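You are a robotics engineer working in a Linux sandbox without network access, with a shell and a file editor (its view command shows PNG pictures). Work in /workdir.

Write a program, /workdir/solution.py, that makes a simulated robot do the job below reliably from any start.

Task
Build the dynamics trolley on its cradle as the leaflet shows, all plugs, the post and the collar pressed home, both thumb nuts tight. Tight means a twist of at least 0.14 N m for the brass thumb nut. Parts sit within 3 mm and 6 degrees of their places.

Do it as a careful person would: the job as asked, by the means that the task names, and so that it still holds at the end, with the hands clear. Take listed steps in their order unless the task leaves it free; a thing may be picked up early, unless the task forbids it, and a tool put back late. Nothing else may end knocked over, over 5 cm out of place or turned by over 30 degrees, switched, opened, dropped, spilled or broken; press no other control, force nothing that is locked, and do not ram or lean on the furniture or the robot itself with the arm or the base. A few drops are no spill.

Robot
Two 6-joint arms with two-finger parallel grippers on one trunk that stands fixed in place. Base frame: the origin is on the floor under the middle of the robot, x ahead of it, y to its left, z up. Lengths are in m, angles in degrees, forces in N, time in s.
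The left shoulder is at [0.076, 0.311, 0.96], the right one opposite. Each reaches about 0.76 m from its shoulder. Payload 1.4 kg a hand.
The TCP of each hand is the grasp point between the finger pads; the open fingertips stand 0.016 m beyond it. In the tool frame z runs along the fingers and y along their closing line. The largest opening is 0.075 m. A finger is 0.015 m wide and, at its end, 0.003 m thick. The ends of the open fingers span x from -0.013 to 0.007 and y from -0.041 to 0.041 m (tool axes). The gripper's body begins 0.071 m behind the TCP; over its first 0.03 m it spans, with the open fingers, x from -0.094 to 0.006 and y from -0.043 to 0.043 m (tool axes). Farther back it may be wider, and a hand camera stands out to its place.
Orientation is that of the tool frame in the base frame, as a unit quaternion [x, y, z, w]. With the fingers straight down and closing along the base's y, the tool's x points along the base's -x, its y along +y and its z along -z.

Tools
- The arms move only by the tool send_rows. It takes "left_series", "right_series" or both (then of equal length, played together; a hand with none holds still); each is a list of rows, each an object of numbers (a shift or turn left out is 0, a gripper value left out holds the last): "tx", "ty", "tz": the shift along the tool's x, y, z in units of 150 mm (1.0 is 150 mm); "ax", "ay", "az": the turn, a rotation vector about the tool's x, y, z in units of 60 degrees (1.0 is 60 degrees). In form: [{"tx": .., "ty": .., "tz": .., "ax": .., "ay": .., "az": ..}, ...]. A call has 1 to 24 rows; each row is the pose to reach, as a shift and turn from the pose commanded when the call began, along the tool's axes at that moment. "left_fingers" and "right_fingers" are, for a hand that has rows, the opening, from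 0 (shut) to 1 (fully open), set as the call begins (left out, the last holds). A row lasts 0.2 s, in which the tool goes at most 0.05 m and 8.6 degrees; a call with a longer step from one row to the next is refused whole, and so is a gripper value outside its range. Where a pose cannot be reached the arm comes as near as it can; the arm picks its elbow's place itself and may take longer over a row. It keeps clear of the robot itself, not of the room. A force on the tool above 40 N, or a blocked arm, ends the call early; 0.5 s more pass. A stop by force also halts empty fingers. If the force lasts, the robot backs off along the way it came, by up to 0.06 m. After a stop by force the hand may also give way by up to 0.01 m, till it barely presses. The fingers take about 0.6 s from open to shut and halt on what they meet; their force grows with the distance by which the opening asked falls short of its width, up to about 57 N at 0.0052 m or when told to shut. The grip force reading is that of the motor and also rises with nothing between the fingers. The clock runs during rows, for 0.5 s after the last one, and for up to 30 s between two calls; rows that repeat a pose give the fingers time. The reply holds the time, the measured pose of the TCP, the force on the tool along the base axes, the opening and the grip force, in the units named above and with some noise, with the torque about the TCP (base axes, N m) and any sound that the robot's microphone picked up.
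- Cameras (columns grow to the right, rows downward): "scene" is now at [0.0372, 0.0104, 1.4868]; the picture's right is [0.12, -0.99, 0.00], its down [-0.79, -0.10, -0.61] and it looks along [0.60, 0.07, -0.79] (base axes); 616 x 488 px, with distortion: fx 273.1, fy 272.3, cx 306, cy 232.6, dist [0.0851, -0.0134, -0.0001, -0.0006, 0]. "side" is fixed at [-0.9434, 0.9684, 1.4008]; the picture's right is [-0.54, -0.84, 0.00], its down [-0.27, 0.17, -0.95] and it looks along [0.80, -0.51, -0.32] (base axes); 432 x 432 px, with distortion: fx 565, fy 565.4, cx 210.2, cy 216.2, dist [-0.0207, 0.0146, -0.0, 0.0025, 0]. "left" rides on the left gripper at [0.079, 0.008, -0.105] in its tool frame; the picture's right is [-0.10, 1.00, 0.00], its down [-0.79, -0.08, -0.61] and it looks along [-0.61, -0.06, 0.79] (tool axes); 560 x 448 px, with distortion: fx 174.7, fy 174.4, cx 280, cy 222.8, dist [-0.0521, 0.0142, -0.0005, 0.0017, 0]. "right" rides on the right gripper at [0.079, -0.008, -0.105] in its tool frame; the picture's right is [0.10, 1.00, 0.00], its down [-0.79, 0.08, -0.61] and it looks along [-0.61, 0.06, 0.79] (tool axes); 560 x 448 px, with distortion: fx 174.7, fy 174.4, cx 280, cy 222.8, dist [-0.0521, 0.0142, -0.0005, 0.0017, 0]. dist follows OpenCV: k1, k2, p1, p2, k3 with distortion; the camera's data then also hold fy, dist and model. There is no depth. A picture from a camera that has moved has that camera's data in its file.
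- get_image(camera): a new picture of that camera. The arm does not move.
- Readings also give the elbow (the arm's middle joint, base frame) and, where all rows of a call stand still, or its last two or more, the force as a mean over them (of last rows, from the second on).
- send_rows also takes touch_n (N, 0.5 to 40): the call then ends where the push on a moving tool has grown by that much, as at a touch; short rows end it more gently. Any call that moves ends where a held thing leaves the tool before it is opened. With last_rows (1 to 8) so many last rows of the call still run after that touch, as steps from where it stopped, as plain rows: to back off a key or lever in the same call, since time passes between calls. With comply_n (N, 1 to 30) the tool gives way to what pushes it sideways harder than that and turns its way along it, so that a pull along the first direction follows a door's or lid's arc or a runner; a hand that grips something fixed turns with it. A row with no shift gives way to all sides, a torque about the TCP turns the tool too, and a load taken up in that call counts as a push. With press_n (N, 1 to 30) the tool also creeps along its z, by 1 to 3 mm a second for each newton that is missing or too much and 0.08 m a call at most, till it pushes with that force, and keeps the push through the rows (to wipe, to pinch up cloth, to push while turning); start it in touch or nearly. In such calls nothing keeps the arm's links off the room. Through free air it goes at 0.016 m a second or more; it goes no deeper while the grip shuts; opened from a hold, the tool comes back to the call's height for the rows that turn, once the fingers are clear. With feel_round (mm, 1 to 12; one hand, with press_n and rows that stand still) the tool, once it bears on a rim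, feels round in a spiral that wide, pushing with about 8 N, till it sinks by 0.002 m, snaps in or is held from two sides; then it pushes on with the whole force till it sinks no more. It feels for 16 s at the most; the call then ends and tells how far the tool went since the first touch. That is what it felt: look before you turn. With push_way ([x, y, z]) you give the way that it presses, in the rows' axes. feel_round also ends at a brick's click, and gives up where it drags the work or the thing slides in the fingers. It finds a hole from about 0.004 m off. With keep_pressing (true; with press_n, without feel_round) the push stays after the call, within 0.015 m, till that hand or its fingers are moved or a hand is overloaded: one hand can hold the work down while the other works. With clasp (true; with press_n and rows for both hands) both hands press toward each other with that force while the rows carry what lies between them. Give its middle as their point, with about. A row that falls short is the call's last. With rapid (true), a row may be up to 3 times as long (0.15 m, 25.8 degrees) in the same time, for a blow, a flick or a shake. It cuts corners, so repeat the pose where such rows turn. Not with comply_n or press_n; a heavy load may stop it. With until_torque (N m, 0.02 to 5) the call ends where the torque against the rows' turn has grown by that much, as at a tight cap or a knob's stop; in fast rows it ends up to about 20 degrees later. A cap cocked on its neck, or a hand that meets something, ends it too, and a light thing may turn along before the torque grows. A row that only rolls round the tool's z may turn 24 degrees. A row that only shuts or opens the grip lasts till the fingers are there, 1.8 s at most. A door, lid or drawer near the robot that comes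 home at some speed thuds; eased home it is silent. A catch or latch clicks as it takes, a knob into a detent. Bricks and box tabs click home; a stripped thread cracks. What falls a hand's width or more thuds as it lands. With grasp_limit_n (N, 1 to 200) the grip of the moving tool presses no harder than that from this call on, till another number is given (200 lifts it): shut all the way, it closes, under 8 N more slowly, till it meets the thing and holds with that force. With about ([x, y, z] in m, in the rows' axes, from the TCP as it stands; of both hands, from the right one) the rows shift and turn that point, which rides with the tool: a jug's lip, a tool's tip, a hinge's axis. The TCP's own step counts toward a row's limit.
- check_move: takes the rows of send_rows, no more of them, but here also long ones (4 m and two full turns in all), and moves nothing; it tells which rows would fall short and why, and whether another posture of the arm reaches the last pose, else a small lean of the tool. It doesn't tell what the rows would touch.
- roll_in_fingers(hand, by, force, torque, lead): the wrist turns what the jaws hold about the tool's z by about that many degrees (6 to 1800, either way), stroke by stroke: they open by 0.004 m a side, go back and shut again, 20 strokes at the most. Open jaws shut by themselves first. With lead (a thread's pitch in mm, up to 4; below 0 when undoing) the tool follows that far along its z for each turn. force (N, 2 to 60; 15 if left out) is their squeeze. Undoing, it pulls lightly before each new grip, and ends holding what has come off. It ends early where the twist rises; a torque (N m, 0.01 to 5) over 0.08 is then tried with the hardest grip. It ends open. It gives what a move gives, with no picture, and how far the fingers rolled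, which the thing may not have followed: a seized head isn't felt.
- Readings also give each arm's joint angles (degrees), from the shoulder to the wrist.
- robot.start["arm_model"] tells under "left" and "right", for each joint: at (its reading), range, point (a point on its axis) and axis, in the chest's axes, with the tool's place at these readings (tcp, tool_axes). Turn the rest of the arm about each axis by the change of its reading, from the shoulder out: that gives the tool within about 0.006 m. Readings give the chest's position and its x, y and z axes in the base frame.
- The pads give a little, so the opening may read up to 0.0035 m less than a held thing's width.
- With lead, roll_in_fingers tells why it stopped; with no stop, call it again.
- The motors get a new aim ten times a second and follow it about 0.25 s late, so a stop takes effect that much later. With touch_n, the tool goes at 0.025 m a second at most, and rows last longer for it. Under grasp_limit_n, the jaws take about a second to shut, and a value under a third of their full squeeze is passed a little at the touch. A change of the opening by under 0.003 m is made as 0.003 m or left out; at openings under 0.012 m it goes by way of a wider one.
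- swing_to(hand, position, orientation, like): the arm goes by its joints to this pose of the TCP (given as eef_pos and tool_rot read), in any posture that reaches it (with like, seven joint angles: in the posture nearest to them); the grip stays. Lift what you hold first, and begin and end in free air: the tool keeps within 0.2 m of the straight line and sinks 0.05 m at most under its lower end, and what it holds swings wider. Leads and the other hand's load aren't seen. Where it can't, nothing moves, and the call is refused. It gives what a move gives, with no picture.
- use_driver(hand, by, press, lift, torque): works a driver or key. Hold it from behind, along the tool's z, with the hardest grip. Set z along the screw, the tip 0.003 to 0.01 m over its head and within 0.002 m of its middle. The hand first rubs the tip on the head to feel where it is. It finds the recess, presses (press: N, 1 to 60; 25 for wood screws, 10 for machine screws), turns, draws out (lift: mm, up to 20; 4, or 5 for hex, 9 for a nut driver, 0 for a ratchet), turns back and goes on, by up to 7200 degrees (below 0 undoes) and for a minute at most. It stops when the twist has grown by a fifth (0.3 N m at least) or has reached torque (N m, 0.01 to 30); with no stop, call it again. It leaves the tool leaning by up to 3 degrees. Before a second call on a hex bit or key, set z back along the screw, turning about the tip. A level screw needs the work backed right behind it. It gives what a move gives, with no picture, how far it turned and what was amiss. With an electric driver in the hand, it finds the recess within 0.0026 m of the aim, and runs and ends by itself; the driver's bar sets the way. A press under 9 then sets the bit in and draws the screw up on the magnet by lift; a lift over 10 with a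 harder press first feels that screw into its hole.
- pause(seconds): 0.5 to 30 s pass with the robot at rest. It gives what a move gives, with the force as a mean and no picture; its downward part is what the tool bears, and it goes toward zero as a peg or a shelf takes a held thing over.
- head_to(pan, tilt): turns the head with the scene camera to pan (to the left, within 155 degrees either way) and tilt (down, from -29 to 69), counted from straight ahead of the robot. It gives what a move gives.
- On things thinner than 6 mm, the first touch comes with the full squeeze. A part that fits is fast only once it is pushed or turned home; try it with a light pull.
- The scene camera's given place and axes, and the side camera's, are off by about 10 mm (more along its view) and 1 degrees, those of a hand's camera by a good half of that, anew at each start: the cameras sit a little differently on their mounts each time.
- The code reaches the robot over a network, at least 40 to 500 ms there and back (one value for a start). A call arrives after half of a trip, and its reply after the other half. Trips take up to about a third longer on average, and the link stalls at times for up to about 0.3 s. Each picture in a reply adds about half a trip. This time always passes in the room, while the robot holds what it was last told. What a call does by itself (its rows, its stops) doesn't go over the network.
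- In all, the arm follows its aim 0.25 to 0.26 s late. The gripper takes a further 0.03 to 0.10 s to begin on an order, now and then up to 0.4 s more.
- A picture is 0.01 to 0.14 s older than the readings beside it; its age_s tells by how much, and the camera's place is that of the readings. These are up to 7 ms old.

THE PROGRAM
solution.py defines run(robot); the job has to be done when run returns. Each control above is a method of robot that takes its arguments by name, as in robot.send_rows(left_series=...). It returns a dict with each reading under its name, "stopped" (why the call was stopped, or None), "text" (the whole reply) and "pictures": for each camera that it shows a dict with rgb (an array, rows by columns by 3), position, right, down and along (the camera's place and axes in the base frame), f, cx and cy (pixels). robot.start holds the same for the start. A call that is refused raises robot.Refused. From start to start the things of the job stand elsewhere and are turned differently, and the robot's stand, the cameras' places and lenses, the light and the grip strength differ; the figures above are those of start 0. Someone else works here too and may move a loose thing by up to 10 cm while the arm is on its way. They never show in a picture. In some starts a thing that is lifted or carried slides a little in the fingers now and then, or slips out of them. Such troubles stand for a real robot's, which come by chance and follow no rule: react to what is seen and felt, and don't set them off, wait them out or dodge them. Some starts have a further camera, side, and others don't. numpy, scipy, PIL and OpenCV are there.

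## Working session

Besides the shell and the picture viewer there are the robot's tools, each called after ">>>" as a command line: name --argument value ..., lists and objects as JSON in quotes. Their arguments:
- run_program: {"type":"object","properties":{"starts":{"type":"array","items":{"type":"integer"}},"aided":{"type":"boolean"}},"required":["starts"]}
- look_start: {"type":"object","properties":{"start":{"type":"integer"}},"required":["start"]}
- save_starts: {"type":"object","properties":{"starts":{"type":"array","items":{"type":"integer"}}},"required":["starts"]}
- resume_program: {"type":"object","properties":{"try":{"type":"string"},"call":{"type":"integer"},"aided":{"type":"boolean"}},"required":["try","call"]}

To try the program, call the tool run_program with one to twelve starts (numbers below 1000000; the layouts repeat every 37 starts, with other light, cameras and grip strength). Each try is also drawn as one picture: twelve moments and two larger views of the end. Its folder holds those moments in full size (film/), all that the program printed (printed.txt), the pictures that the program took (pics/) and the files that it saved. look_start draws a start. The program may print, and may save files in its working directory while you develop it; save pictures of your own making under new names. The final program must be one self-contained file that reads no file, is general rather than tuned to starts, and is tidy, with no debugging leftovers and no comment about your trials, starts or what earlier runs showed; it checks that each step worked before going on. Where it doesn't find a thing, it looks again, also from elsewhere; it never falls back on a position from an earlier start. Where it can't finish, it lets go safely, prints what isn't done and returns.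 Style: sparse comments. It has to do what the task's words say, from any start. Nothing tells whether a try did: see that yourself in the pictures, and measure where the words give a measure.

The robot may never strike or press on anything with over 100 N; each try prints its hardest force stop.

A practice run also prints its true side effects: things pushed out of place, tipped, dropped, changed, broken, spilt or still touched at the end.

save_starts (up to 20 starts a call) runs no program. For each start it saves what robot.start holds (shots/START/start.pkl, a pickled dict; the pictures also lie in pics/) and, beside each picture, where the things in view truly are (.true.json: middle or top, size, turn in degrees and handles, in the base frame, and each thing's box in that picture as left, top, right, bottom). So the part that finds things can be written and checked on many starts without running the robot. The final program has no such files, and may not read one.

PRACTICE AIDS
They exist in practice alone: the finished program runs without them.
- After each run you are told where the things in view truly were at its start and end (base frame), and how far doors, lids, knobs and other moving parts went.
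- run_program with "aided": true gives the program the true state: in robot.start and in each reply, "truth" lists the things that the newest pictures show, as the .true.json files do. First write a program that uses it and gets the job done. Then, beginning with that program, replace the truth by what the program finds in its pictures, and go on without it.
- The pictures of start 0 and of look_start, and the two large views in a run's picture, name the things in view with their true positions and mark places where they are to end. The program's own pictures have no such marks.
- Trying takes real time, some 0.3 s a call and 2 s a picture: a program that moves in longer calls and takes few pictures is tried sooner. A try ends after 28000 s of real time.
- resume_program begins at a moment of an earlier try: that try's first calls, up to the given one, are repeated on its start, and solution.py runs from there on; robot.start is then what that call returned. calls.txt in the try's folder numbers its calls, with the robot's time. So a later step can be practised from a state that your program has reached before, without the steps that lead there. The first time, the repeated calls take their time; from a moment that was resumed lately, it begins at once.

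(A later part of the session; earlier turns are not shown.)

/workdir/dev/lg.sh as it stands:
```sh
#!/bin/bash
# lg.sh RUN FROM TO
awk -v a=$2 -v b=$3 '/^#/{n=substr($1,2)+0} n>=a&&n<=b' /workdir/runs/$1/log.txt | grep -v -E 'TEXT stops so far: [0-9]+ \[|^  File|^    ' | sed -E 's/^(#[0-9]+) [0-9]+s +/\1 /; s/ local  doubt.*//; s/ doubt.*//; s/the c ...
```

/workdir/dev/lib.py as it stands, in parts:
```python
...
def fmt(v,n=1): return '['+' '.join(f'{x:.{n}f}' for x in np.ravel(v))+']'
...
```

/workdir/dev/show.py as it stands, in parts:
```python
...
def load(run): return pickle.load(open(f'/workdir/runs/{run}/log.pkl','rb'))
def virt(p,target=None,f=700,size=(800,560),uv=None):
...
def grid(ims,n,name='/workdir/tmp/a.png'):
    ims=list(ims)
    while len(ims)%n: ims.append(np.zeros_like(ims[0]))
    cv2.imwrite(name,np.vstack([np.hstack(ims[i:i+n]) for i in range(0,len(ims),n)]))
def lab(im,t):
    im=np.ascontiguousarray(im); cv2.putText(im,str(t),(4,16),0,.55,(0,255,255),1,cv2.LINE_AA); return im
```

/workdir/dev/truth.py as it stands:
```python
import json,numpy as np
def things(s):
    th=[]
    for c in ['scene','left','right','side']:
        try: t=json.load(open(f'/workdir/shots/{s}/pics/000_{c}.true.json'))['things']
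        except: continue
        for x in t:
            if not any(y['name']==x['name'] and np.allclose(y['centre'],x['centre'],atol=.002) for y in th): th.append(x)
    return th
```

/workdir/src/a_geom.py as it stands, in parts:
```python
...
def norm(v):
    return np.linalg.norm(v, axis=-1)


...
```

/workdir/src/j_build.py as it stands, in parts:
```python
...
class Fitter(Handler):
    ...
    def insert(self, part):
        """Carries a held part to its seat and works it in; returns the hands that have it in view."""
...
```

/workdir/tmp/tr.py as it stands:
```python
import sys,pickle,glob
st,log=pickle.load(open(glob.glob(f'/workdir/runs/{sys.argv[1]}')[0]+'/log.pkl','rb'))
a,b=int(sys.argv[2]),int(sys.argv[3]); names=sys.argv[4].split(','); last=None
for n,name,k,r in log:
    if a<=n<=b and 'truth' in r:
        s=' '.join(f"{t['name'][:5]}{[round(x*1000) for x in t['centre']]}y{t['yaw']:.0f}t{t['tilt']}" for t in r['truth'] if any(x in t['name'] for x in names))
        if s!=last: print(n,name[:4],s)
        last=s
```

```bash
cd /workdir; cat dev/show.py | head -40; ls runs/025_start7/pics | head -20; ls runs/025_start7/ov | head -40 | tr '\n' ' '
```

```text
import pickle,sys,cv2,numpy as np
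def load(run): return pickle.load(open(f'/workdir/runs/{run}/log.pkl','rb'))
def virt(p,target=None,f=700,size=(800,560),uv=None):
    K=np.array([[p['f'],0,p['cx']],[0,p['fy'],p['cy']],[0,0,1]])
    R=np.array([p['right'],p['down'],p['along']]).T
    if target is not None: z=np.array(target)-p['position']
    else:
        x=cv2.undistortPoints(np.array([[uv]],float),K,p['dist'])[0,0]; z=R@np.r_[x,1]
    z/=np.linalg.norm(z); x=-R[:,0]; x=x-z*(x@z); x/=np.linalg.norm(x); V=np.c_[x,np.cross(z,x),z]
    K2=np.array([[f,0,size[0]/2],[0,f,size[1]/2],[0,0,1]])
    m1,m2=cv2.initUndistortRectifyMap(K,p['dist'],V.T@R,K2,size,cv2.CV_32FC1)
    return cv2.remap(p['rgb'][...,::-1],m1,m2,cv2.INTER_CUBIC)
def grid(ims,n,name='/workdir/tmp/a.png'):
    ims=list(ims)
    while len(ims)%n: ims.append(np.zeros_like(ims[0]))
    cv2.imwrite(name,np.vstack([np.hstack(ims[i:i+n]) for i in range(0,len(ims),n)]))
def lab(im,t):
    im=np.ascontiguousarray(im); cv2.putText(im,str(t),(4,16),0,.55,(0,255,255),1,cv2.LINE_AA); return im
000_left.json
000_left.png
000_right.json
000_right.png
000_scene.json
000_scene.png
000_side.json
000_side.png
007_scene.json
007_scene.png
009_left.json
009_left.png
012_left.json
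012_left.png
016_right.json
016_right.png
019_right.json
019_right.png
024_left.json
024_left.png
0008.jpg 0010.jpg 0013.jpg 0015.jpg 0018.jpg 0020.jpg 0028.jpg 0034.jpg 0035.jpg 0037.jpg 0038.jpg 0051.jpg 0052.jpg 0056.jpg 0058.jpg 0066.jpg 0072.jpg 0073.jpg 0075.jpg 0076.jpg 0087.jpg 0088.jpg 0091.jpg 0093.jpg 0099.jpg 0105.jpg 0106.jpg 0108.jpg 0109.jpg 0126.jpg 0127.jpg 0129.jpg 0130.jpg 0152.jpg 0153.jpg 0155.jpg 0156.jpg 0176.jpg 0177.jpg 0179.jpg 
```

```bash
cd /workdir; cat > tmp/v.py <<'E'
"""v.py RUN x,y,z f calls... : virtual zoomed views (raw pictures) toward a point in mm"""
import sys,pickle,glob; sys.path.insert(0,'/workdir/dev')
from show import *
st,log=pickle.load(open(glob.glob(f'/workdir/runs/{sys.argv[1]}')[0]+'/log.pkl','rb'))
tg=np.array(eval(sys.argv[2]))/1000; span=float(sys.argv[3]); ns=list(map(int,sys.argv[4:])); ims=[]
for n,name,k,r in log:
    if n in ns:
        for cam,p in r['pictures'].items():
            d=np.linalg.norm(tg-p['position'])*1000
            ims.append(lab(virt(p,tg,f=480*d/span,size=(480,360)),f'{n} {cam}'))
grid(ims,min(3,len(ims)))
E
python3 tmp/v.py 025_start7 438,50,785 120 34 35 73 87 88 106
```

```text
(no output)
```

View /workdir/tmp/a.png

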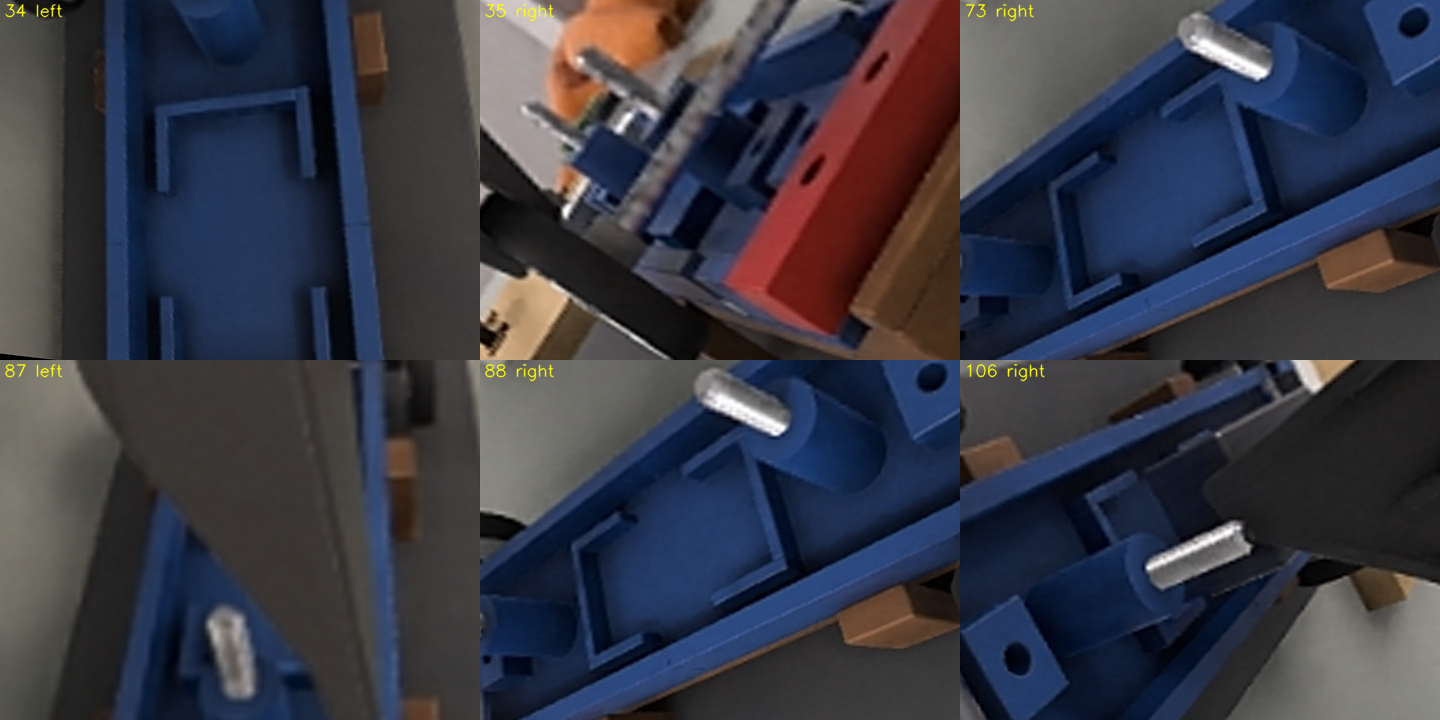

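```bash
cd /workdir; for r in runs/024_start* runs/023_start*; do n=$(basename $r); python3 - <<E
import pickle
st,log=pickle.load(open('$r/log.pkl','rb'))
import collections
c=collections.Counter()
for n,name,k,r in log:
    for t in r.get('truth',[]):
        if 'ballast' in t['name'] and 0.786<t['centre'][2]<0.7995 and abs(t['centre'][1])<0.13 and name=='send_rows': c[(round(t['centre'][2]*1000),t['tilt'])]+=1
print('$n',sorted(c.items()))
E
done 2>&1 | cut -c1-330
```

```text
Traceback (most recent call last):
  File "<stdin>", line 2, in <module>
FileNotFoundError: [Errno 2] No such file or directory: 'runs/024_start0/log.pkl'
024_start19 []
024_start2 []
024_start23 [((789, 0), 17), ((791, 5), 4), ((792, 4), 3), ((792, 14), 86), ((792, 15), 5), ((793, 2), 7), ((793, 14), 1), ((795, 5), 10), ((795, 9), 17), ((795, 10), 1), ((795, 14), 4), ((796, 1), 5), ((796, 2), 1), ((796, 3), 4), ((796, 4), 5), ((796, 12), 1), ((796, 14), 3), ((796, 15), 2), ((797, 1), 1), ((797, 2), 7), ((797
024_start33 [((789, 1), 2), ((789, 2), 2), ((790, 2), 3), ((792, 7), 16), ((793, 2), 1), ((795, 2), 1), ((796, 0), 77), ((796, 2), 8), ((796, 3), 1), ((796, 11), 2), ((796, 15), 12), ((797, 1), 1), ((797, 2), 1), ((797, 3), 3), ((797, 5), 12), ((797, 6), 2), ((798, 1), 2), ((799, 1), 1)]
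024_start7 [((789, 2), 2), ((790, 2), 1), ((791, 2), 4), ((792, 2), 1), ((796, 9), 1), ((796, 10), 1), ((797, 2), 4), ((797, 4), 1)]
023_start0 [((796, 0), 34), ((796, 1), 6), ((797, 1), 5), ((797, 2), 1), ((798, 1), 1)]
023_start19 [((789, 0), 147), ((789, 1), 1), ((791, 1), 25), ((792, 1), 1), ((792, 2), 8), ((793, 1), 6), ((793, 2), 2), ((795, 3), 5), ((796, 2), 7), ((796, 3), 10), ((797, 3), 1), ((797, 4), 3), ((798, 4), 5), ((799, 1), 1), ((799, 2), 1), ((799, 3), 2)]
023_start2 [((789, 0), 50), ((789, 1), 4), ((794, 1), 1), ((796, 1), 5), ((797, 1), 1), ((798, 1), 1), ((799, 1), 1)]
023_start23 [((796, 0), 57), ((796, 3), 5), ((797, 4), 3), ((798, 3), 1), ((798, 4), 3)]
023_start33 [((789, 0), 86), ((789, 1), 6), ((790, 1), 1), ((796, 0), 2), ((796, 1), 1), ((797, 0), 2)]
023_start7 [((789, 0), 129), ((790, 3), 6), ((795, 3), 6), ((796, 1), 2), ((796, 2), 3), ((796, 3), 1), ((797, 2), 5), ((797, 3), 1)]
```

```bash
cd /workdir; cat > tmp/rot.py <<'E'
import sys; sys.path.insert(0,'/workdir/dev')
from lib import *
st,log=pickle.load(open('runs/025_start7/log.pkl','rb'))
R0=None
for n,name,k,r in log:
    if 103<=n<=150 and name=='send_rows' and 'left_series' in k:
        R=Rotation.from_quat(r['left_tool_rot'])
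        if R0 is None: R0=R
        t=[t for t in r['truth'] if 'ballast' in t['name']][0]
        print(n,fmt(np.array(r['left_eef_pos'])*1000),fmt(np.degrees((R*R0.inv()).as_rotvec())),fmt(np.array(t['centre'])*1000,0),t['tilt'],t['yaw'],fmt(r['left_ft_force']),r['left_opening'],t.get('size'))
E
python3 tmp/rot.py
```

```text
107 [441.1 59.4 830.9] [0.0 0.0 0.0] [446 45 805] 5 -90.0 [-7.9 3.8 -2.9] 0.0596 [0.06, 0.03, 0.02]
110 [435.5 63.7 831.4] [0.6 1.4 0.1] [440 49 805] 7 -90.0 [6.6 -4.9 -3.1] 0.0596 [0.06, 0.03, 0.02]
111 [431.1 66.3 822.5] [1.5 2.9 0.0] [435 52 796] 8 -90.0 [-3.8 3.2 -0.9] 0.0596 [0.06, 0.03, 0.02]
112 [431.6 66.3 822.1] [1.5 2.6 -0.0] [435 52 796] 8 -90.0 [-0.4 -0.1 1.7] 0.0596 [0.06, 0.03, 0.02]
113 [430.9 65.7 823.0] [1.5 2.6 -0.1] [435 52 796] 8 -90.0 [-2.6 1.9 -3.9] 0.0596 [0.06, 0.03, 0.02]
114 [431.8 67.4 822.7] [1.5 2.7 0.2] [436 53 796] 8 -90.0 [-2.2 -0.9 1.8] 0.0596 [0.06, 0.03, 0.02]
115 [429.2 64.4 822.7] [1.5 2.9 -0.5] [435 52 796] 8 -90.0 [-3.4 3.3 0.4] 0.0596 [0.06, 0.03, 0.02]
116 [430.5 68.2 823.0] [1.8 3.1 0.1] [435 53 796] 9 -90.0 [-6.5 2.8 -0.8] 0.0596 [0.06, 0.03, 0.02]
117 [429.2 65.8 822.8] [1.9 3.0 -0.3] [435 53 796] 9 -90.0 [-4.5 3.7 -0.1] 0.0596 [0.06, 0.03, 0.02]
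118 [430.3 71.6 823.7] [2.1 3.6 0.6] [435 57 796] 9 -90.0 [-7.1 3.3 -1.3] 0.0596 [0.06, 0.03, 0.02]
119 [426.9 65.9 823.8] [2.3 3.6 -0.5] [433 53 797] 9 -90.0 [-4.0 4.4 0.3] 0.0596 [0.06, 0.03, 0.02]
120 [428.9 68.9 824.1] [2.2 4.2 0.3] [433 54 796] 10 -90.0 [-7.1 3.2 -1.0] 0.0596 [0.06, 0.03, 0.02]
121 [425.2 64.9 824.6] [2.3 4.6 -0.4] [431 52 797] 10 -90.0 [-3.9 3.9 -0.8] 0.0596 [0.06, 0.03, 0.02]
122 [426.5 65.2 824.5] [2.3 4.5 -0.3] [431 52 797] 10 -90.0 [-6.7 4.3 0.2] 0.0596 [0.06, 0.03, 0.02]
123 [426.9 65.5 825.4] [2.2 4.5 -0.2] [432 52 797] 10 -90.0 [-5.3 3.1 -3.6] 0.0596 [0.06, 0.03, 0.02]
124 [427.2 65.5 825.6] [2.2 4.5 -0.2] [432 52 797] 10 -90.0 [-3.1 1.5 -3.8] 0.0596 [0.06, 0.03, 0.02]
125 [429.8 63.9 833.1] [1.5 3.4 -0.2] [434 50 805] 9 -90.0 [5.5 -4.3 -3.7] 0.0596 [0.06, 0.03, 0.02]
128 [431.5 64.5 823.8] [-4.7 -11.9 -0.2] [435 53 809] 7 -89.0 [5.4 -3.8 -3.3] 0.0596 [0.06, 0.03, 0.02]
131 [432.4 60.7 815.9] [-5.8 -12.2 -0.2] [436 49 802] 8 -90.0 [0.1 0.8 -1.5] 0.0596 [0.06, 0.03, 0.02]
132 [438.5 58.0 818.2] [-6.2 -13.3 -0.5] [442 46 804] 9 -90.0 [-3.7 2.8 -2.7] 0.0596 [0.06, 0.03, 0.02]
133 [436.5 58.6 818.5] [-5.8 -12.7 -0.6] [440 47 804] 9 -90.0 [-4.3 2.7 -2.8] 0.0596 [0.06, 0.03, 0.02]
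134 [437.4 58.3 818.9] [-5.8 -12.8 -0.1] [441 47 805] 9 -90.0 [-3.5 2.9 -3.4] 0.0596 [0.06, 0.03, 0.02]
135 [437.3 58.4 818.9] [-5.9 -12.9 -0.3] [441 47 805] 9 -90.0 [-1.2 2.1 -1.9] 0.0596 [0.06, 0.03, 0.02]
136 [437.3 58.5 818.9] [-5.8 -12.9 -0.4] [441 47 805] 9 -90.0 [-2.6 1.8 -1.4] 0.0596 [0.06, 0.03, 0.02]
137 [435.1 60.5 810.5] [-5.2 -12.0 -0.4] [438 49 796] 8 -90.0 [-3.8 2.6 0.6] 0.0596 [0.06, 0.03, 0.02]
138 [435.4 61.6 810.6] [-5.0 -11.9 -0.4] [438 49 796] 8 -90.0 [-0.8 -0.6 1.4] 0.0596 [0.06, 0.03, 0.02]
139 [436.6 61.7 810.7] [-5.2 -11.9 -0.2] [438 49 796] 8 -90.0 [-1.0 1.4 -3.4] 0.0596 [0.06, 0.03, 0.02]
140 [438.5 62.8 810.2] [-5.2 -12.0 0.0] [440 50 796] 8 -89.0 [-4.7 2.2 2.3] 0.0596 [0.06, 0.03, 0.02]
141 [436.8 60.6 810.6] [-5.2 -12.1 -0.3] [440 50 796] 8 -90.0 [-4.6 4.8 0.7] 0.0596 [0.06, 0.03, 0.02]
142 [438.5 62.7 810.1] [-5.4 -12.0 0.2] [440 50 796] 8 -89.0 [-6.1 1.6 2.2] 0.0596 [0.06, 0.03, 0.02]
143 [436.7 58.5 810.6] [-5.4 -12.3 -0.5] [440 48 796] 8 -90.0 [-4.2 4.1 0.6] 0.0596 [0.06, 0.03, 0.02]
144 [439.8 60.6 810.2] [-5.6 -12.3 0.0] [441 48 796] 8 -90.0 [-6.0 1.9 1.6] 0.0596 [0.06, 0.03, 0.02]
145 [437.6 58.1 810.3] [-5.5 -12.5 -0.5] [441 47 796] 8 -90.0 [-3.0 3.9 1.7] 0.0596 [0.06, 0.03, 0.02]
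146 [439.9 60.2 810.3] [-5.5 -12.5 0.0] [441 47 796] 8 -90.0 [-5.0 1.2 3.1] 0.0596 [0.06, 0.03, 0.02]
147 [439.0 52.1 810.4] [-5.9 -13.1 -1.0] [442 41 797] 9 -90.0 [-5.5 4.5 0.6] 0.0596 [0.06, 0.03, 0.02]
148 [439.0 53.8 810.0] [-5.8 -13.1 -1.0] [442 41 797] 9 -90.0 [-0.5 0.1 0.8] 0.0596 [0.06, 0.03, 0.02]
149 [439.9 53.7 810.4] [-5.9 -13.1 -0.8] [442 41 797] 9 -90.0 [-2.0 1.8 -4.1] 0.0596 [0.06, 0.03, 0.02]
150 [440.3 53.9 810.5] [-6.1 -13.1 -0.7] [443 41 797] 9 -90.0 [-1.7 0.5 -3.3] 0.0596 [0.06, 0.03, 0.02]
```

```bash
cd /workdir; bash dev/lg.sh 025_start7 530 652 | cut -c1-120 | grep -v -E 'pushed False'; bash dev/lg.sh 025_start4 329 438 | cut -c1-120 | grep -v -E 'pushed False'
```

```text
#530 DONE 4 keeper
#530 PLAN tow eye 3.3 [('r', 31, 40)] 1s
#532 look r board 0.53 tow eye 0.76
#534 look r board 0.74 tow eye 0.69
#538 closed 31.2/31.4 [0.4 -0.6 0.1][0.2 0.2 0.1]
#539 look r board 0.75 tow eye 0.59
#545 locate rl 0.48 moved [-0.3 0.3 -0.6][-0.4 3.1 -0.5] T? 
#548 locate rl 0.35 moved [0 0 0.1][0 -0.6 -0.1] T? 
#554 settle 1.61 in 6
#554 ready [0.4 0 13.1]1 T? F[0 1 0]
#555 sunk [-0.1 -0.9 9.6]1 T? F[-2 -4 3]
#565 felt False 8 [5.1 6.0 9.4]2 T? F[-6 -8 2]
#567 ENTER tow eye (0, 2.5) False lean 39 2
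#569 sunk [10.6 6.7 21.9]3 T? F[3 2 -2]
#571 locate rl 0.32 moved [0.1 0.2 0.2][0.5 0.9 0.6] T? 
#574 locate rl 0.42 moved [0 0 -0.2][-0.1 -0.2 -0.1] T? 
#580 settle 1.49 in 6
#580 ready [-1.6 -1.3 13.3]1 T? F[-1 -2 0]
#581 sunk [-2.3 -1.4 7.5]1 T? F[-3 -4 4]
#591 felt False 8 [7.6 11.3 8.2]3 T? F[-6 -7 1]
#593 ENTER tow eye (2.5, 5.5) False lean 39 2
#595 sunk [14.0 11.7 17.3]3 T? F[0 -1 -2]
#597 locate rl 0.28 moved [0.2 0.1 0.1][0.3 0.5 0.4] T? 
#600 locate rl 0.37 moved [0 0.2 0][0 -0.4 0] T? 
#604 ready [0 0.4 16.4]1 T? F[1 -0 -1]
#605 sunk [-2.0 -1.4 7.5]1 T? F[-2 -4 4]
#615 felt False 8 [1.8 2.6 7.8]2 T? F[-5 -7 2]
#617 ENTER tow eye (1.5, 3.5) False lean 38 2
#619 sunk [8.3 3.6 16.0]2 T? F[0 1 -2]
#621 locate rl 0.45 moved [0 -0.1 0.1][0 0.6 0] T? 
#624 locate rl 0.44 moved [-0.2 0.2 -0.2][-0.1 0.5 0.2] T? 
#629 ready [-1.6 -1.9 14.4]1 T? F[4 4 0]
#630 sunk [-3.2 -2.9 10.4]1 T? F[-1 -0 5]
#640 felt False 8 [-0.9 2.4 6.4]3 T? F[-7 -9 4]
#640 ENTER tow eye (3.5, 7.5) True lean 38 2
#642 press [0 0 -11] [-1.1 -1.4 -0.6]1 T? F[2 1 17] [2 1 17]
#643 press [0 0 -15] [-1.4 -3.2 -4.2]2 T? F[-2 -3 20] [-2 -3 20]
#644 press [0 0 -19] [-3.2 -5.0 -11.4]2 T? F[-1 -1 25] [-1 -1 25]
#645 TEXT heard: snap [-3.5 -3.5 28.4]
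#645 press [0 0 -22] [-4.8 -6.5 -18.6]3 T? F[-4 -4 28] [-4 -4 28]
#647 HOME tow eye True True [1.5 0.4 0.2]2 T? F[-7 -7 -2]
#649 FOLLOW [46.8 64.8 36.9 48.6 66.5 -32.6] [-0.1 0.1 -2.9 0.8 0 -0.1]
#649 TROUBLE Trouble the right arm is held up follow143<slide157<let_go26<release197<bring32<fit74
Fitting the tow eye, attempt 1: the right arm is held up.
#652 DONE 5 tow eye
#652 PLAN buffer 1.0 [('r', 31, 1)] 2s
#329 DONE 4 keeper
#329 PLAN tow eye 2.6 [('r', 31, 20)] 1s
#331 look r board 0.58 tow eye 0.76
#333 look r board 0.58 tow eye 0.72
#338 settle 2.71 in 4
#339 closed 31.2/31.4 [-0.1 0 2.1][-0.1 -0.2 -0.5]
#340 look r board 0.46 tow eye 0.57
#348 locate rl 0.50 moved [-0.4 -0.2 -0.2][-0.1 1.0 0.5] T? 
#351 locate rl 0.46 moved [0.4 0 0.4][-0.2 0.2 0.3] T? 
#357 ready [1.4 1.2 15.6]1 T? F[1 2 1]
#358 sunk [-0.1 -0.2 9.6]1 T? F[-2 -1 4]
#368 felt False 8 [2.0 6.3 11.9]1 T? F[-5 -6 3]
#370 ENTER tow eye (0, 2.5) False lean 20 2
#372 sunk [4.6 8.6 22.1]3 T? F[4 2 0]
#374 locate rl 0.49 moved [0.5 0.1 0.2][-0.4 -4.9 0] T? 
#377 locate rl 0.53 moved [-0.2 0 -0.2][0.4 1.4 -0.5] T? 
#380 ready [0.1 -0.6 16.1]2 T? F[-3 -2 -1]
#381 sunk [-1.5 -1.4 8.9]1 T? F[-7 -6 2]
#391 felt False 8 [4.7 1.8 9.8]3 T? F[-1 -4 7]
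#393 ENTER tow eye (2.5, 5.5) False lean 25 2
#395 sunk [7.7 0.9 16.0]3 T? F[2 1 -3]
#397 locate rl 0.40 moved [0.1 0.2 0.3][0.1 2.1 0.3] T? 
#400 locate rl 0.45 moved [0.1 -0.1 0.1][-0.1 0.1 -0.1] T? 
#404 ready [0.2 0.9 17.1]1 T? F[-0 -1 0]
#405 sunk [-1.0 -0.1 9.5]1 T? F[-4 -4 2]
#415 felt False 8 [0.7 1.9 6.8]1 T? F[2 -1 7]
#417 ENTER tow eye (1.5, 3.5) False lean 21 2
#419 sunk [3.9 -0.3 8.3]1 T? F[3 4 -5]
#421 locate rl 0.44 moved [0.2 0.1 0.4][0.2 0.1 0] T? 
#424 locate rl 0.47 moved [-0.2 0 -0.4][0 0.1 0] T? 
#430 settle 9.28 in 6
#430 ready [1.8 0.2 10.1]1 T? F[3 3 -5]
#431 sunk [1.6 -0.1 3.6]1 T? F[-6 -4 2]
#431 ENTER tow eye (3.5, 7.5) True lean 21 2
#432 TEXT heard: snap [1.6 0.9 16.9]
#432 press [0 0 -11] [-0.3 -1.8 -3.9]1 T? F[2 1 17] [2 1 17]
#434 HOME tow eye True True [0.9 1.9 -0.8]1 T? F[-2 -2 -0]
#438 DONE 5 tow eye
#438 PLAN buffer 1.3 [('r', 31, 9)] 2s
```

```bash
cd /workdir; bash dev/lg.sh 025_start4 1039 1060 | cut -c1-140; python3 tmp/tr.py 025_start4 1 1060 collar | head -5; for s in 0 1 4 7 23 26; do grep -h -E 'TEXT' runs/025_start$s/log.txt | sed -E 's/^#[0-9]+ [0-9]+s +//; s/\[.*//; s/[0-9.]+/N/g' ; done | sort | uniq -c | sort -rn | cut -c1-200; grep -h TRUTH runs/02[345]_start*/log.txt | cut -c1-120 | head -30
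```

```text
#1039 DONE 14 clip
#1039 PLAN collar 2.2 [('r', 24, 11)] 1s
#1042 TRUTH grip collar [8 66 0] [0.314, -0.355, 0.769] -83.0 0
#1042 look r board 0.83 collar -0.01
#1042 TROUBLE Trouble the collar is not where it was approach67<grasp71<bring28<fit74
Fitting the collar, attempt 1: the collar is not where it was.
#1046 TRUTH grip collar [11 81 0] [0.317, -0.34, 0.769] -82.0 0
#1046 look r board 0.75 collar 0.00
#1048 look r board 0.80 collar 0.00
#1053 look r cradle 0.54
#1055 look r cradle 0.77
#1055 inspect collar [326.0 -347.0 758.0] True [321.7 -341.9 761.1][-0.8 -1.0 -100.9]
#1055 PLAN collar 2.4 [('r', 24, 10)] 1s
#1057 look r wheel set 0.45 collar 0.82
#1059 look r wheel set 0.45 collar 0.82
1 swin grip [300, -419, 769]y-174t0
1041 send grip [309, -378, 769]y-138t0
1042 get_ grip [314, -355, 769]y-83t0
1043 send grip [317, -340, 769]y-82t0
     20 TEXT heard: snap 
      8 TEXT right hand out of reach, approached as far as the arm can: row N (row N: the arm would meet the robot's body; short by N m and N degrees) 
      4 TEXT left hand out of reach, approached as far as the arm can: row N (row N: the arm would meet the other arm; short by N m and N degrees) 
      3 TEXT left hand out of reach, approached as far as the arm can: row N (row N: the arm would meet the robot's body; short by N m and N degrees) 
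      1 TEXT right hand out of reach, approached as far as the arm can: row N (row N: joint N at its end (N is at the shoulder); short by N m and N degrees) 
      1 TEXT heard: thud 
#15 28s   TRUTH axle keeper [-48 73 -15] [0.313, 0.451, 0.749] 100.0 90
#15 28s   TRUTH axle keeper [18 -78 -15] [0.379, 0.3, 0.749] 6.0 90
#15 28s   TRUTH axle keeper [-54 28 -15] [0.27, 0.255, 0.749] 105.0 90
#372 599s   TRUTH wheel set [-0 1 18] [0.487, 0.09, 0.804] 90.0 7
#372 599s   TRUTH ballast block [1 0 11] [0.487, 0.001, 0.8] -90.0 5
#377 610s   TRUTH wheel set [-5 2 10] [0.482, 0.091, 0.796] 92.0 9
#425 677s   TRUTH wheel set [-1 3 17] [0.485, 0.093, 0.805] 91.0 7
#430 688s   TRUTH wheel set [-6 2 13] [0.48, 0.092, 0.801] 92.0 8
#15 25s   TRUTH axle keeper [27 -60 -15] [0.344, 0.25, 0.749] -165.0 90
#184 291s   TRUTH ballast block [-40 -31 25] [0.435, 0.101, 0.796] -89.0 0
#195 317s   TRUTH ballast block [-43 -10 7] [0.435, 0.101, 0.796] -89.0 0
#200 324s   TRUTH ballast block [-53 -13 8] [0.435, 0.101, 0.796] -89.0 0
#221 372s   TRUTH ballast block [259 -603 46] [0.435, 0.101, 0.796] -89.0 0
#237 390s   TRUTH ballast block [261 -595 48] [0.435, 0.101, 0.796] -89.0 0
#15 33s   TRUTH axle keeper [78 -60 -15] [0.58, 0.121, 0.749] 31.0 90
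#15 30s   TRUTH axle keeper [-46 -55 -15] [0.249, 0.23, 0.749] 123.0 90
#15 30s   TRUTH axle keeper [-10 -62 -15] [0.345, 0.223, 0.749] -169.0 90
#15 28s   TRUTH axle keeper [-54 28 -15] [0.27, 0.255, 0.749] 105.0 90
#136 228s   TRUTH ballast block [-9 -1 -2] [0.629, 0.438, 0.8] -93.0 1
#15 25s   TRUTH axle keeper [23 -60 -14] [0.344, 0.25, 0.749] -165.0 90
#15 33s   TRUTH axle keeper [78 -60 -15] [0.58, 0.121, 0.749] 31.0 90
#15 30s   TRUTH axle keeper [-49 -54 -15] [0.249, 0.23, 0.749] 123.0 90
#15 30s   TRUTH axle keeper [-14 -63 -15] [0.345, 0.223, 0.749] -169.0 90
#15 28s   TRUTH axle keeper [-49 74 -15] [0.313, 0.451, 0.749] 100.0 90
#15 28s   TRUTH axle keeper [17 -77 -15] [0.379, 0.3, 0.749] 6.0 90
#1126 2009s   TRUTH brass mass [-23 2 -745] [0.227, -0.148, 0.004] -80.0 0
#15 28s   TRUTH axle keeper [-55 -26 -15] [0.243, 0.181, 0.749] 71.0 90
#25 43s   TRUTH axle keeper [25 -59 -15] [0.344, 0.25, 0.749] -165.0 90
#121 177s   TRUTH mass post [-9 3 -0] [0.305, -0.469, 0.778] -174.0 0
#1042 1775s   TRUTH grip collar [8 66 0] [0.314, -0.355, 0.769] -83.0 0
```

```bash
cd /workdir; grep -E 'twists|STROKES' runs/025_start7/log.txt runs/025_start4/log.txt runs/025_start0/log.txt -h | cut -c1-130; bash dev/lg.sh 025_start7 1070 1120 | cut -c1-130
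```

```text
#758 1238s STROKES left 11 0
#844 1462s   twists [0.04 0.05 0.02 0.07 0.03 0.03 0.02 0.03 0.01 0.05] 2100 31.8
#856 1485s   twists [0.04 0.05 0.06 0.05 0.01 0.01 0.03 0.04 -0.01 -0.01] 2100 31.8
#871 1511s   twists [0.07 0.09 0.06 0.20 0.39 0.58 0.31 0.05 0.42] 2235 19.7
#921 1593s STROKES right 11 10
#1016 1833s   twists [-0.00 0.05 0.01 0.05 0.03 0.04 0.04 0.04 0.05 0.02] 2100 31.6
#1028 1856s   twists [0.02 0.03 0.04 0.01 0.05 0.04 0.07 0.06 0.03 0.03] 2100 31.6
#1044 1883s   twists [0.09 0.08 0.07 0.16 0.33 0.56 0.35 0.09 0.39] 2235 19.5
#552 824s STROKES left 11 0
#642 1048s   twists [0.02 0.00 0.04 0.06 0.04 0.03 0.10 -0.00 -0.01 -0.03] 2100 31.7
#654 1069s   twists [0.02 0.03 0.05 0.05 0.04 0.02 0.04 0.00 -0.02 0.02] 2100 31.7
#670 1094s   twists [0.03 0.05 0.06 0.07 0.11 0.04 0.10 0.16 0.34 0.10] 2250 20.5
#703 1148s STROKES right 11 0
#783 1358s   twists [0.02 0.02 0.04 0.03 0.03 0.05 0.04 -0.01 -0.02 0.01] 2100 31.5
#795 1380s   twists [0.03 -0.02 -0.01 0.01 0.04 0.00 0.04 0.04 0.03 0.01] 2100 31.5
#809 1403s   twists [0.02 0.08 0.03 0.04 0.15 0.34 0.54 0.34 0.08] 2235 20.1
#546 919s STROKES left 11 20
#630 1138s   twists [0.03 0.02 0.06 0.02 0.06 0.07 0.09 0.04 0.07 0.05] 2100 31.7
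#642 1160s   twists [0.06 0.05 0.03 0.03 0.03 0.04 0.05 0.05 0.06 0.06] 2100 31.7
#655 1183s   twists [0.04 0.03 0.06 0.12 0.34 0.23 0.03 0.52 0.41] 2235 20.8
#691 1246s STROKES left 9 30
#789 1479s   twists [0.08 0.05 0.03 0.02 0.03 0.08 0.07 0.09] 2040 32.3
#799 1497s   twists [0.06 0.06 0.04 0.03 0.04 0.10 0.09 0.08] 2040 32.3
#814 1521s   twists [0.11 0.09 0.07 0.08 0.06 0.09 0.06 0.10] 2160 20.8
#822 1536s   twists [0.23 0.38 0.46 0.27 0.07] 2235 20.1
#1073 settle 1.04 in 6
#1073 ready [0.8 1.5 19.1]2 T[-7.1 -1.8 21.5]/4 F[0 0 -1]
#1074 sunk [-0.7 -0.4 8.4]1 T[-8.1 -2.8 11.5]/3 F[-2 -2 1]
#1074 ENTER post (0, 2.5) True lean 13 2
#1076 press [0 0 -11] [-2.8 -1.4 0.7]1 T[-8.1 -1.8 7.5]/5 F[-2 -3 14] [-2 -3 14]
#1077 press [0 0 -15] [-3.0 -2.1 -1.1]1 T[-8.1 -1.8 7.5]/5 F[-0 1 22] [-0 1 22]
#1078 press [0 0 -19] [-4.6 -3.4 -3.6]2 T[-8.1 -1.8 7.5]/5 F[0 -0 25] [0 -0 25]
#1079 press [0 0 -22] [-6.0 -4.4 -9.1]3 T[-8.1 -1.8 7.5]/5 F[1 1 29] [1 1 29]
#1080 press [0 0 -25] [-6.4 -4.3 -10.4]3 T[-8.1 -1.8 7.5]/5 F[2 1 33] [2 1 33]
#1084 locate rl 0.43 moved [0.4 2.5 -9.3][1.9 -1.3 -0.5] T[-6.7 -1.8 10.7]/5 
#1084 HOME post True False [-1.7 0.1 -3.2]1 T[-8.1 -1.8 7.5]/5 F[-1 -1 -0]
#1087 TRUTH mass post [-7 -2 11] [0.436, 0.051, 0.842] -15.0 3
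#1087 look r cradle 0.56
#1088 look l cradle 0.60
#1088 locate rl 0.57 moved [0.3 -0.8 9.1][-0.6 0.4 -0.3] T[-7.5 -2.9 1.6]/3 
#1088 REVIEW post 0.57 [-0.8 0.2 5.9]1 T[-8.1 -2.6 7.5]/3
#1088 POKE post
#1093 look l cradle 0.48 post 0.53
#1098 settle 1.24 in 4
#1100 press [0 -0 -11] [-0.8 0.1 5.9]1 T[-5.3 -3.6 4.5]/3 [-0 -2 14]
#1101 press [0 -0 -15] [-0.8 0.1 5.9]1 T[-5.3 -3.6 4.5]/3 [-2 1 21]
#1102 press [0 -0 -19] [-0.8 0.1 5.9]1 T[-5.3 -3.6 4.5]/4 [-1 1 25]
#1103 press [0 -0 -22] [-0.8 0.1 5.9]1 T[-5.3 -3.6 4.5]/4 [-2 2 29]
#1104 press [0 -0 -25] [-0.8 0.1 5.9]1 T[-5.3 -3.6 4.5]/4 [-4 2 32]
#1105 press [0 -0 -28] [-0.8 0.1 5.9]1 T[-5.3 -3.6 4.5]/4 [-4 2 36]
#1110 look l cradle 0.44
#1110 locate l 0.33 moved [0.2 0.5 -0.5][1.1 -0.5 -0.2] T[-5.0 -4.2 -0.9]/2 
#1110 REVIEW post 0.33 [-1.2 0.5 5.5]2 T[-5.8 -3.9 4.5]/2
#1110 POKE post
#1112 look l cradle 0.74 post 0.65
#1115 TEXT heard: snap [-1.2 0.9 15.4]
#1115 press [0 -0 -11] [0.1 -0.4 3.1]3 T[-6.8 -3.9 0.6]/1 [-1 1 15]
#1120 DONE 10 post
#1120 PLAN brass mass 2.5 [('r', 48, 21)] 1s
```

```bash
cd /workdir; cat dev/ed.py; bash dev/lg.sh 025_start7 365 421 | cut -c1-140 | head -40; cat tmp/pl.py; cat tmp/cd.py; cat tmp/all.py
```

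```text
class Edit:
    def __init__(s,f): s.f='/workdir/'+(f if '/' in f else [x for x in ('src/'+y for y in __import__('os').listdir('/workdir/src')) if x.startswith('src/'+f+'_')][0]); s.s=open(s.f).read()
    def __call__(s,a,b):
        assert a in s.s,a
        s.s=s.s.replace(a,b); open(s.f,'w').write(s.s); return s
    def between(s,a,b,new):
        i=s.s.index(a); j=s.s.index(b,i) if b else len(s.s); s.s=s.s[:i]+new+s.s[j:]; open(s.f,'w').write(s.s); return s
#365 DONE 2 ballast
#371 look l cradle 0.71
#373 look l cradle 0.80
#373 inspect keeper [257.0 235.0 758.0] True [252.8 231.0 748.6][51.5 92.2 92.1]
#373 PLAN keeper 6.8 [('l', 40, 0), ('r', 17, 90)] 3s
#375 look l cradle 0.76 keeper 0.81
#377 look l cradle 0.74 keeper 0.79
#380 closed 39.1/39.6 [0.9 1.0 0.5][-0.2 0.1 -0.1]
#381 look l cradle 0.77 keeper 0.78
#387 locate lr 0.76 moved [0.1 0.3 -0.1][1.6 -0.9 0.1] T[-4.9 -2.1 4.0]/84 
#387 TROUBLE Trouble the right arm cannot reach slide156<hand_over102<bring30<fit74
Fitting the keeper, attempt 1: the right arm cannot reach.
#389 PLAN keeper 4.9 [('l', 40, 6), ('r', 17, 87)] 1s
#393 locate lr 0.68 moved [-0.2 0 -0.1][0.4 0.1 0.3] T[-3.6 -1.9 0.9]/56 
#396 locate lr 0.68 moved [-0.1 0.2 -0.1][-0.1 0 0] T[-4.2 -1.8 0.9]/56 
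#399 closed 17.4/17.2 [0.1 0.5 -2.4][-0.1 0 0]
#400 look l keeper 0.72 keeper 0.72
#401 look r keeper 0.52 keeper 0.52
#405 locate rl 0.63 moved [0 0.1 -0.1][-3.7 1.9 0.7] T[-5.2 -3.6 1.9]/57 
#411 locate rl 0.65 moved [-1.5 0 0.9][0.5 -0.6 -1.3] T[-6.0 -3.1 0.3]/3 
#414 locate rl 0.61 moved [0 0 -0.1][0.3 0.3 -0.7] T[-5.5 -2.3 0.8]/2 
#416 ready [1.6 0.8 15.1]1 T[-3.7 -3.1 14.5]/2 F[1 0 -1]
#417 sunk [-0.2 0 8.3]0 T[-5.7 -4.1 9.5]/2 F[0 -0 3]
#419 pushed False [0.1 0.4 6.5]0 T[-5.7 -3.1 6.5]/2 F[-0 0 0]
#421 felt True 2 [-0.4 1.2 5.3]0 T[-5.7 -3.1 6.5]/2 F[-5 -4 3]
#421 ENTER keeper (0, 2.5) True lean 22 2
import sys; sys.path.insert(0,'/workdir/dev')
from lib import *
LAY=pickle.load(open('/workdir/tmp/layouts.pkl','rb'))
st=pickle.load(open('/workdir/shots/0/start.pkl','rb'))
KINDS=make_kinds()
def world(s,flip=0,cls=None):
    class R: start=st
    c=(cls or Planner)(R()); L=LAY[s]
    C=L['C'].copy()
    if s in (8,12,13,14,15,21,25,34,36): C[:2,3]=min(3,round(((L['L'][0,3]+L['R'][0,3])/2+45-438)/50))*50+438, round((L['R'][1,3]+312)/50)*50
    for b,T in zip([c.cradle]+c.boards,(C,L['L'],L['R'])): b.local=at(z=-TABLE)@T
    for p in c.parts: p.kind=KINDS[p.name]
    c.table.shape,c.room.shape=room_shapes(*c.cradle.pose[:2,3])
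    ks=[p for p in c.parts if p.name=='keeper']
    for k in L['keepers']:
        if k['centre'][2]<.755:
            p=ks.pop(); p.parent=c.table; p.local=at(k['centre'][0]*1000,k['centre'][1]*1000,8.6)@turn(EZ,k['yaw']+180*flip)@turn(EX,90)@at(z=-2)
    for h in c.hands: h.q=h.home
    return c
def desc(c,part,seat,chain):
    if chain is None: return 'NONE'
    lean=lambda T:round(np.degrees(np.arccos(np.clip(-T[2,2],-1,1))))
    g=chain[-1]; S=Stand(c,g.hand,part,seat,g.pose[None],np.array([g.width]),part.travel+10,1); T=S.best(0)[1]
    return f"{lean(part.pose@chain[0].pose)}"+''.join(f"{g.hand.name[0].upper()}{'xyz'[np.abs(g.pose[:3,1]).argmax()] if not part.kind.round else ''}" for g in chain)+f"{lean(T)}"
def assign(c,k):
    name,carrier,place,travel=STEPS[k]
    part=[p for p in c.parts if p.name==name and not p.seated][0]
    part.carrier,part.place,part.travel=[b for b in c.things if b.name==carrier][0],place,travel
    return part
def seat_it(p): p.parent,p.local,p.seated=p.carrier,p.place,True
if __name__=='__main__':
  only=list(map(int,sys.argv[2].split(','))) if sys.argv[2]!='all' else range(17)
  for s in map(int,sys.argv[3:]):
    c=world(s,int(sys.argv[1])); out=[]; t=time.time()
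    for k in range(17):
        part=assign(c,k)
        if k in only:
            t1=time.time(); cost,chain=c.plan(part); out.append(f"{part.name[:4]}{'_' if part.parent is c.table else ''}:{desc(c,part,part.carrier.pose@part.place,chain)}/{cost:.0f}"+(f'({time.time()-t1:.0f}s)' if time.time()-t1>8 else ''))
        seat_it(part)
    print(s,c.cradle.pose[:2,3].round(-1).astype(int),' '.join(out),round(time.time()-t),flush=True)
import sys; sys.path.insert(0,'/workdir/tmp')
from pl import *
for s in range(37):
    c=world(s)
    for k in range(16): seat_it(assign(c,k))
    part=assign(c,16); poses,widths,costs,_=part.kind.grips; out=[]
    for nm,P,lift in (('pick',part.pose,24),('seat',part.carrier.pose@part.place,26)):
        for h in c.hands:
            S=Stand(c,h,part,P,poses,widths,lift,1); ch=S.choice(costs,1)
            out.append(f"{nm}{h.name[0]}:"+(f"{np.degrees(np.arccos(-S.best(ch[0])[1][2,2])):.0f}" if ch else '--'))
    print(s,c.cradle.pose[:2,3].round(-1).astype(int),part.pose[:2,3].round(),round(np.degrees(np.arctan2(part.pose[1,0],part.pose[0,0]))),*out,flush=True)
import sys; sys.path.insert(0,'/workdir/dev')
from mock import *
for s in map(int,sys.argv[2:]):
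    c=mock(world(s,int(sys.argv[1]),Builder)); out=[]; t=time.time(); pl=c.plan
    def plan(part,*a):
        r=pl(part,*a); c.d=desc(c,part,part.carrier.pose@part.place,r[1]); return r
    c.plan=plan
    for k in range(17):
        c.seen=''; p=assign(c,k); name=p.name; p.turned=0
        try:
            c.current=p; e=c.bring(p,0)
            if p.kind.pressed: p.local=at(z=3)@p.place; c.poke(p,0)
            seat_it(p); [c.travel(x,x.home) for x in e[1:]]; out.append(f'{name[:4]}:{c.d} {c.seen}')
            if name=='nut':
                h,g=c.strokes(p,p.carrier.pose@c.nut_place(p,np.inf)); out[-1]+=f' {h.name[0]}{len(g)}@{np.degrees(np.arccos(-g[0,2,2])):.0f}'
                c.approach(p,Grip(h,g[0],25)); c.slide(h,p.pose@g[0]); c.follow(h,c.arc(h,p,g,15)); c.let_go(h); p.local=c.nut_place(p,np.inf)
        except Trouble as e:
            out.append(f'{name[:4]}:{c.d} !!{e}@'+'<'.join(f.name+str(f.lineno) for f in traceback.extract_tb(e.__traceback__)[2:4]))
            seat_it(p)
            for h in c.hands: h.held=None; h.q=h.home
    print(s,c.cradle.pose[:2,3].round(-1).astype(int),' | '.join(out),round(time.time()-t),flush=True)
```

```bash
cd /workdir; python3 tmp/held.py 025_start7 382 386 | cut -c1-160; cat dev/mock.py; cat runs/022*/../022*/calls.txt 2>/dev/null | tail -3; ls runs/022*
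```

```text
382 l 7 t605.0 q [9.5 15.0 135.6 36.2 89.3 40.5] dq [0.1 -6.5 -1.9 8.5 -0.0 -0.1] aim-q [-0.21 -1.18 -0.48 0.38 -0.09 0.12] F [-1.2 -0.6 -2.4] 39.1 
     ["left joints allow a turn about the tool's z of: [170.0, -80.0]"]
383 l 18 t609.5 q [22.3 17.7 110.8 44.6 50.2 -34.4] dq [12.8 2.7 -24.8 8.4 -39.1 -74.9] aim-q [0.27 0.72 -0.74 0.51 -0.82 -0.83] F [-4.0 0.6 0.5] 39.1 
     ["left joints allow a turn about the tool's z of: [80.0, -160.0]"]
384 l 15 t613.3 q [-29.0 8.8 94.9 76.0 89.7 -28.5] dq [-51.4 -8.9 -15.9 31.4 39.6 5.8] aim-q [-0.06 -1.18 -0.56 0.51 0.72 0.55] F [-0.3 -0.9 -2.1] 39.1 
     ["left joints allow a turn about the tool's z of: [90.0, -150.0]"]
385 r 19 t618.0 q [32.4 29.7 98.9 30.2 43.2 44.2] dq [61.1 21.3 3.1 -45.9 -46.7 73.1] aim-q [0.25 0.81 1.17 -1.02 -1.18 0.76] F [0.3 -0.7 1.4] 24.4 
     ["right joints allow a turn about the tool's z of: [70.0, -170.0]"]
import sys; sys.path.insert(0,'/workdir/tmp')
from pl import *
def mock(c,verbose=False):
    W={}
    def follow(hand,path,**k):
        hand.q=hand.aim=path[-1]; c.rows=getattr(c,'rows',0)+len(path)
        if k.get('opening') is not None: hand.opening=k['opening']
    def send(hand,aims,opening=None,**k):
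        if opening is not None: hand.opening=opening or W[hand]
    co,w=c.close_on,c.watch
    def close_on(p,g,w): W[g.hand]=g.width; co(p,g,w)
    def watch(hand,part,*a):
        t=time.time(); r=w(hand,part,*a); s=[part.pose[:3,3]-h.camera.pose[:3,3] for h in [hand]+r]
        c.seen=(f'{norm(s[1]):.0f}mm{np.degrees(np.arccos(unit(s[0])@unit(s[1]))):.0f}d' if r else 'NOEYE')+(f'({time.time()-t:.0f}s)' if time.time()-t>4 else ''); return r
    c.follow,c.send,c.close_on,c.watch=follow,send,close_on,watch
    c.look=lambda h,*w:{b:1 for b in w}; c.swing=lambda *a:None; c.settle=lambda *a,**k:0; c.push=lambda *a,**k:None; c.study=lambda *a:None; c.review=lambda *a:1; c.has_entered=lambda p:True
    return c
32 56.6 s send_rows
33 57.8 s send_rows
34 60.0 s send_rows
runs/022_start11:
calls.txt
film
film.png
log.pkl
log.txt
ov
pics
printed.txt
s14.pkl
s24.pkl
solution.py

runs/022_start14:
calls.txt
film
film.png
log.pkl
log.txt
ov
pics
printed.txt
s14.pkl
s29.pkl
solution.py

runs/022_start2:
calls.txt
film
film.png
log.pkl
log.txt
ov
pics
printed.txt
s16.pkl
s31.pkl
solution.py
```

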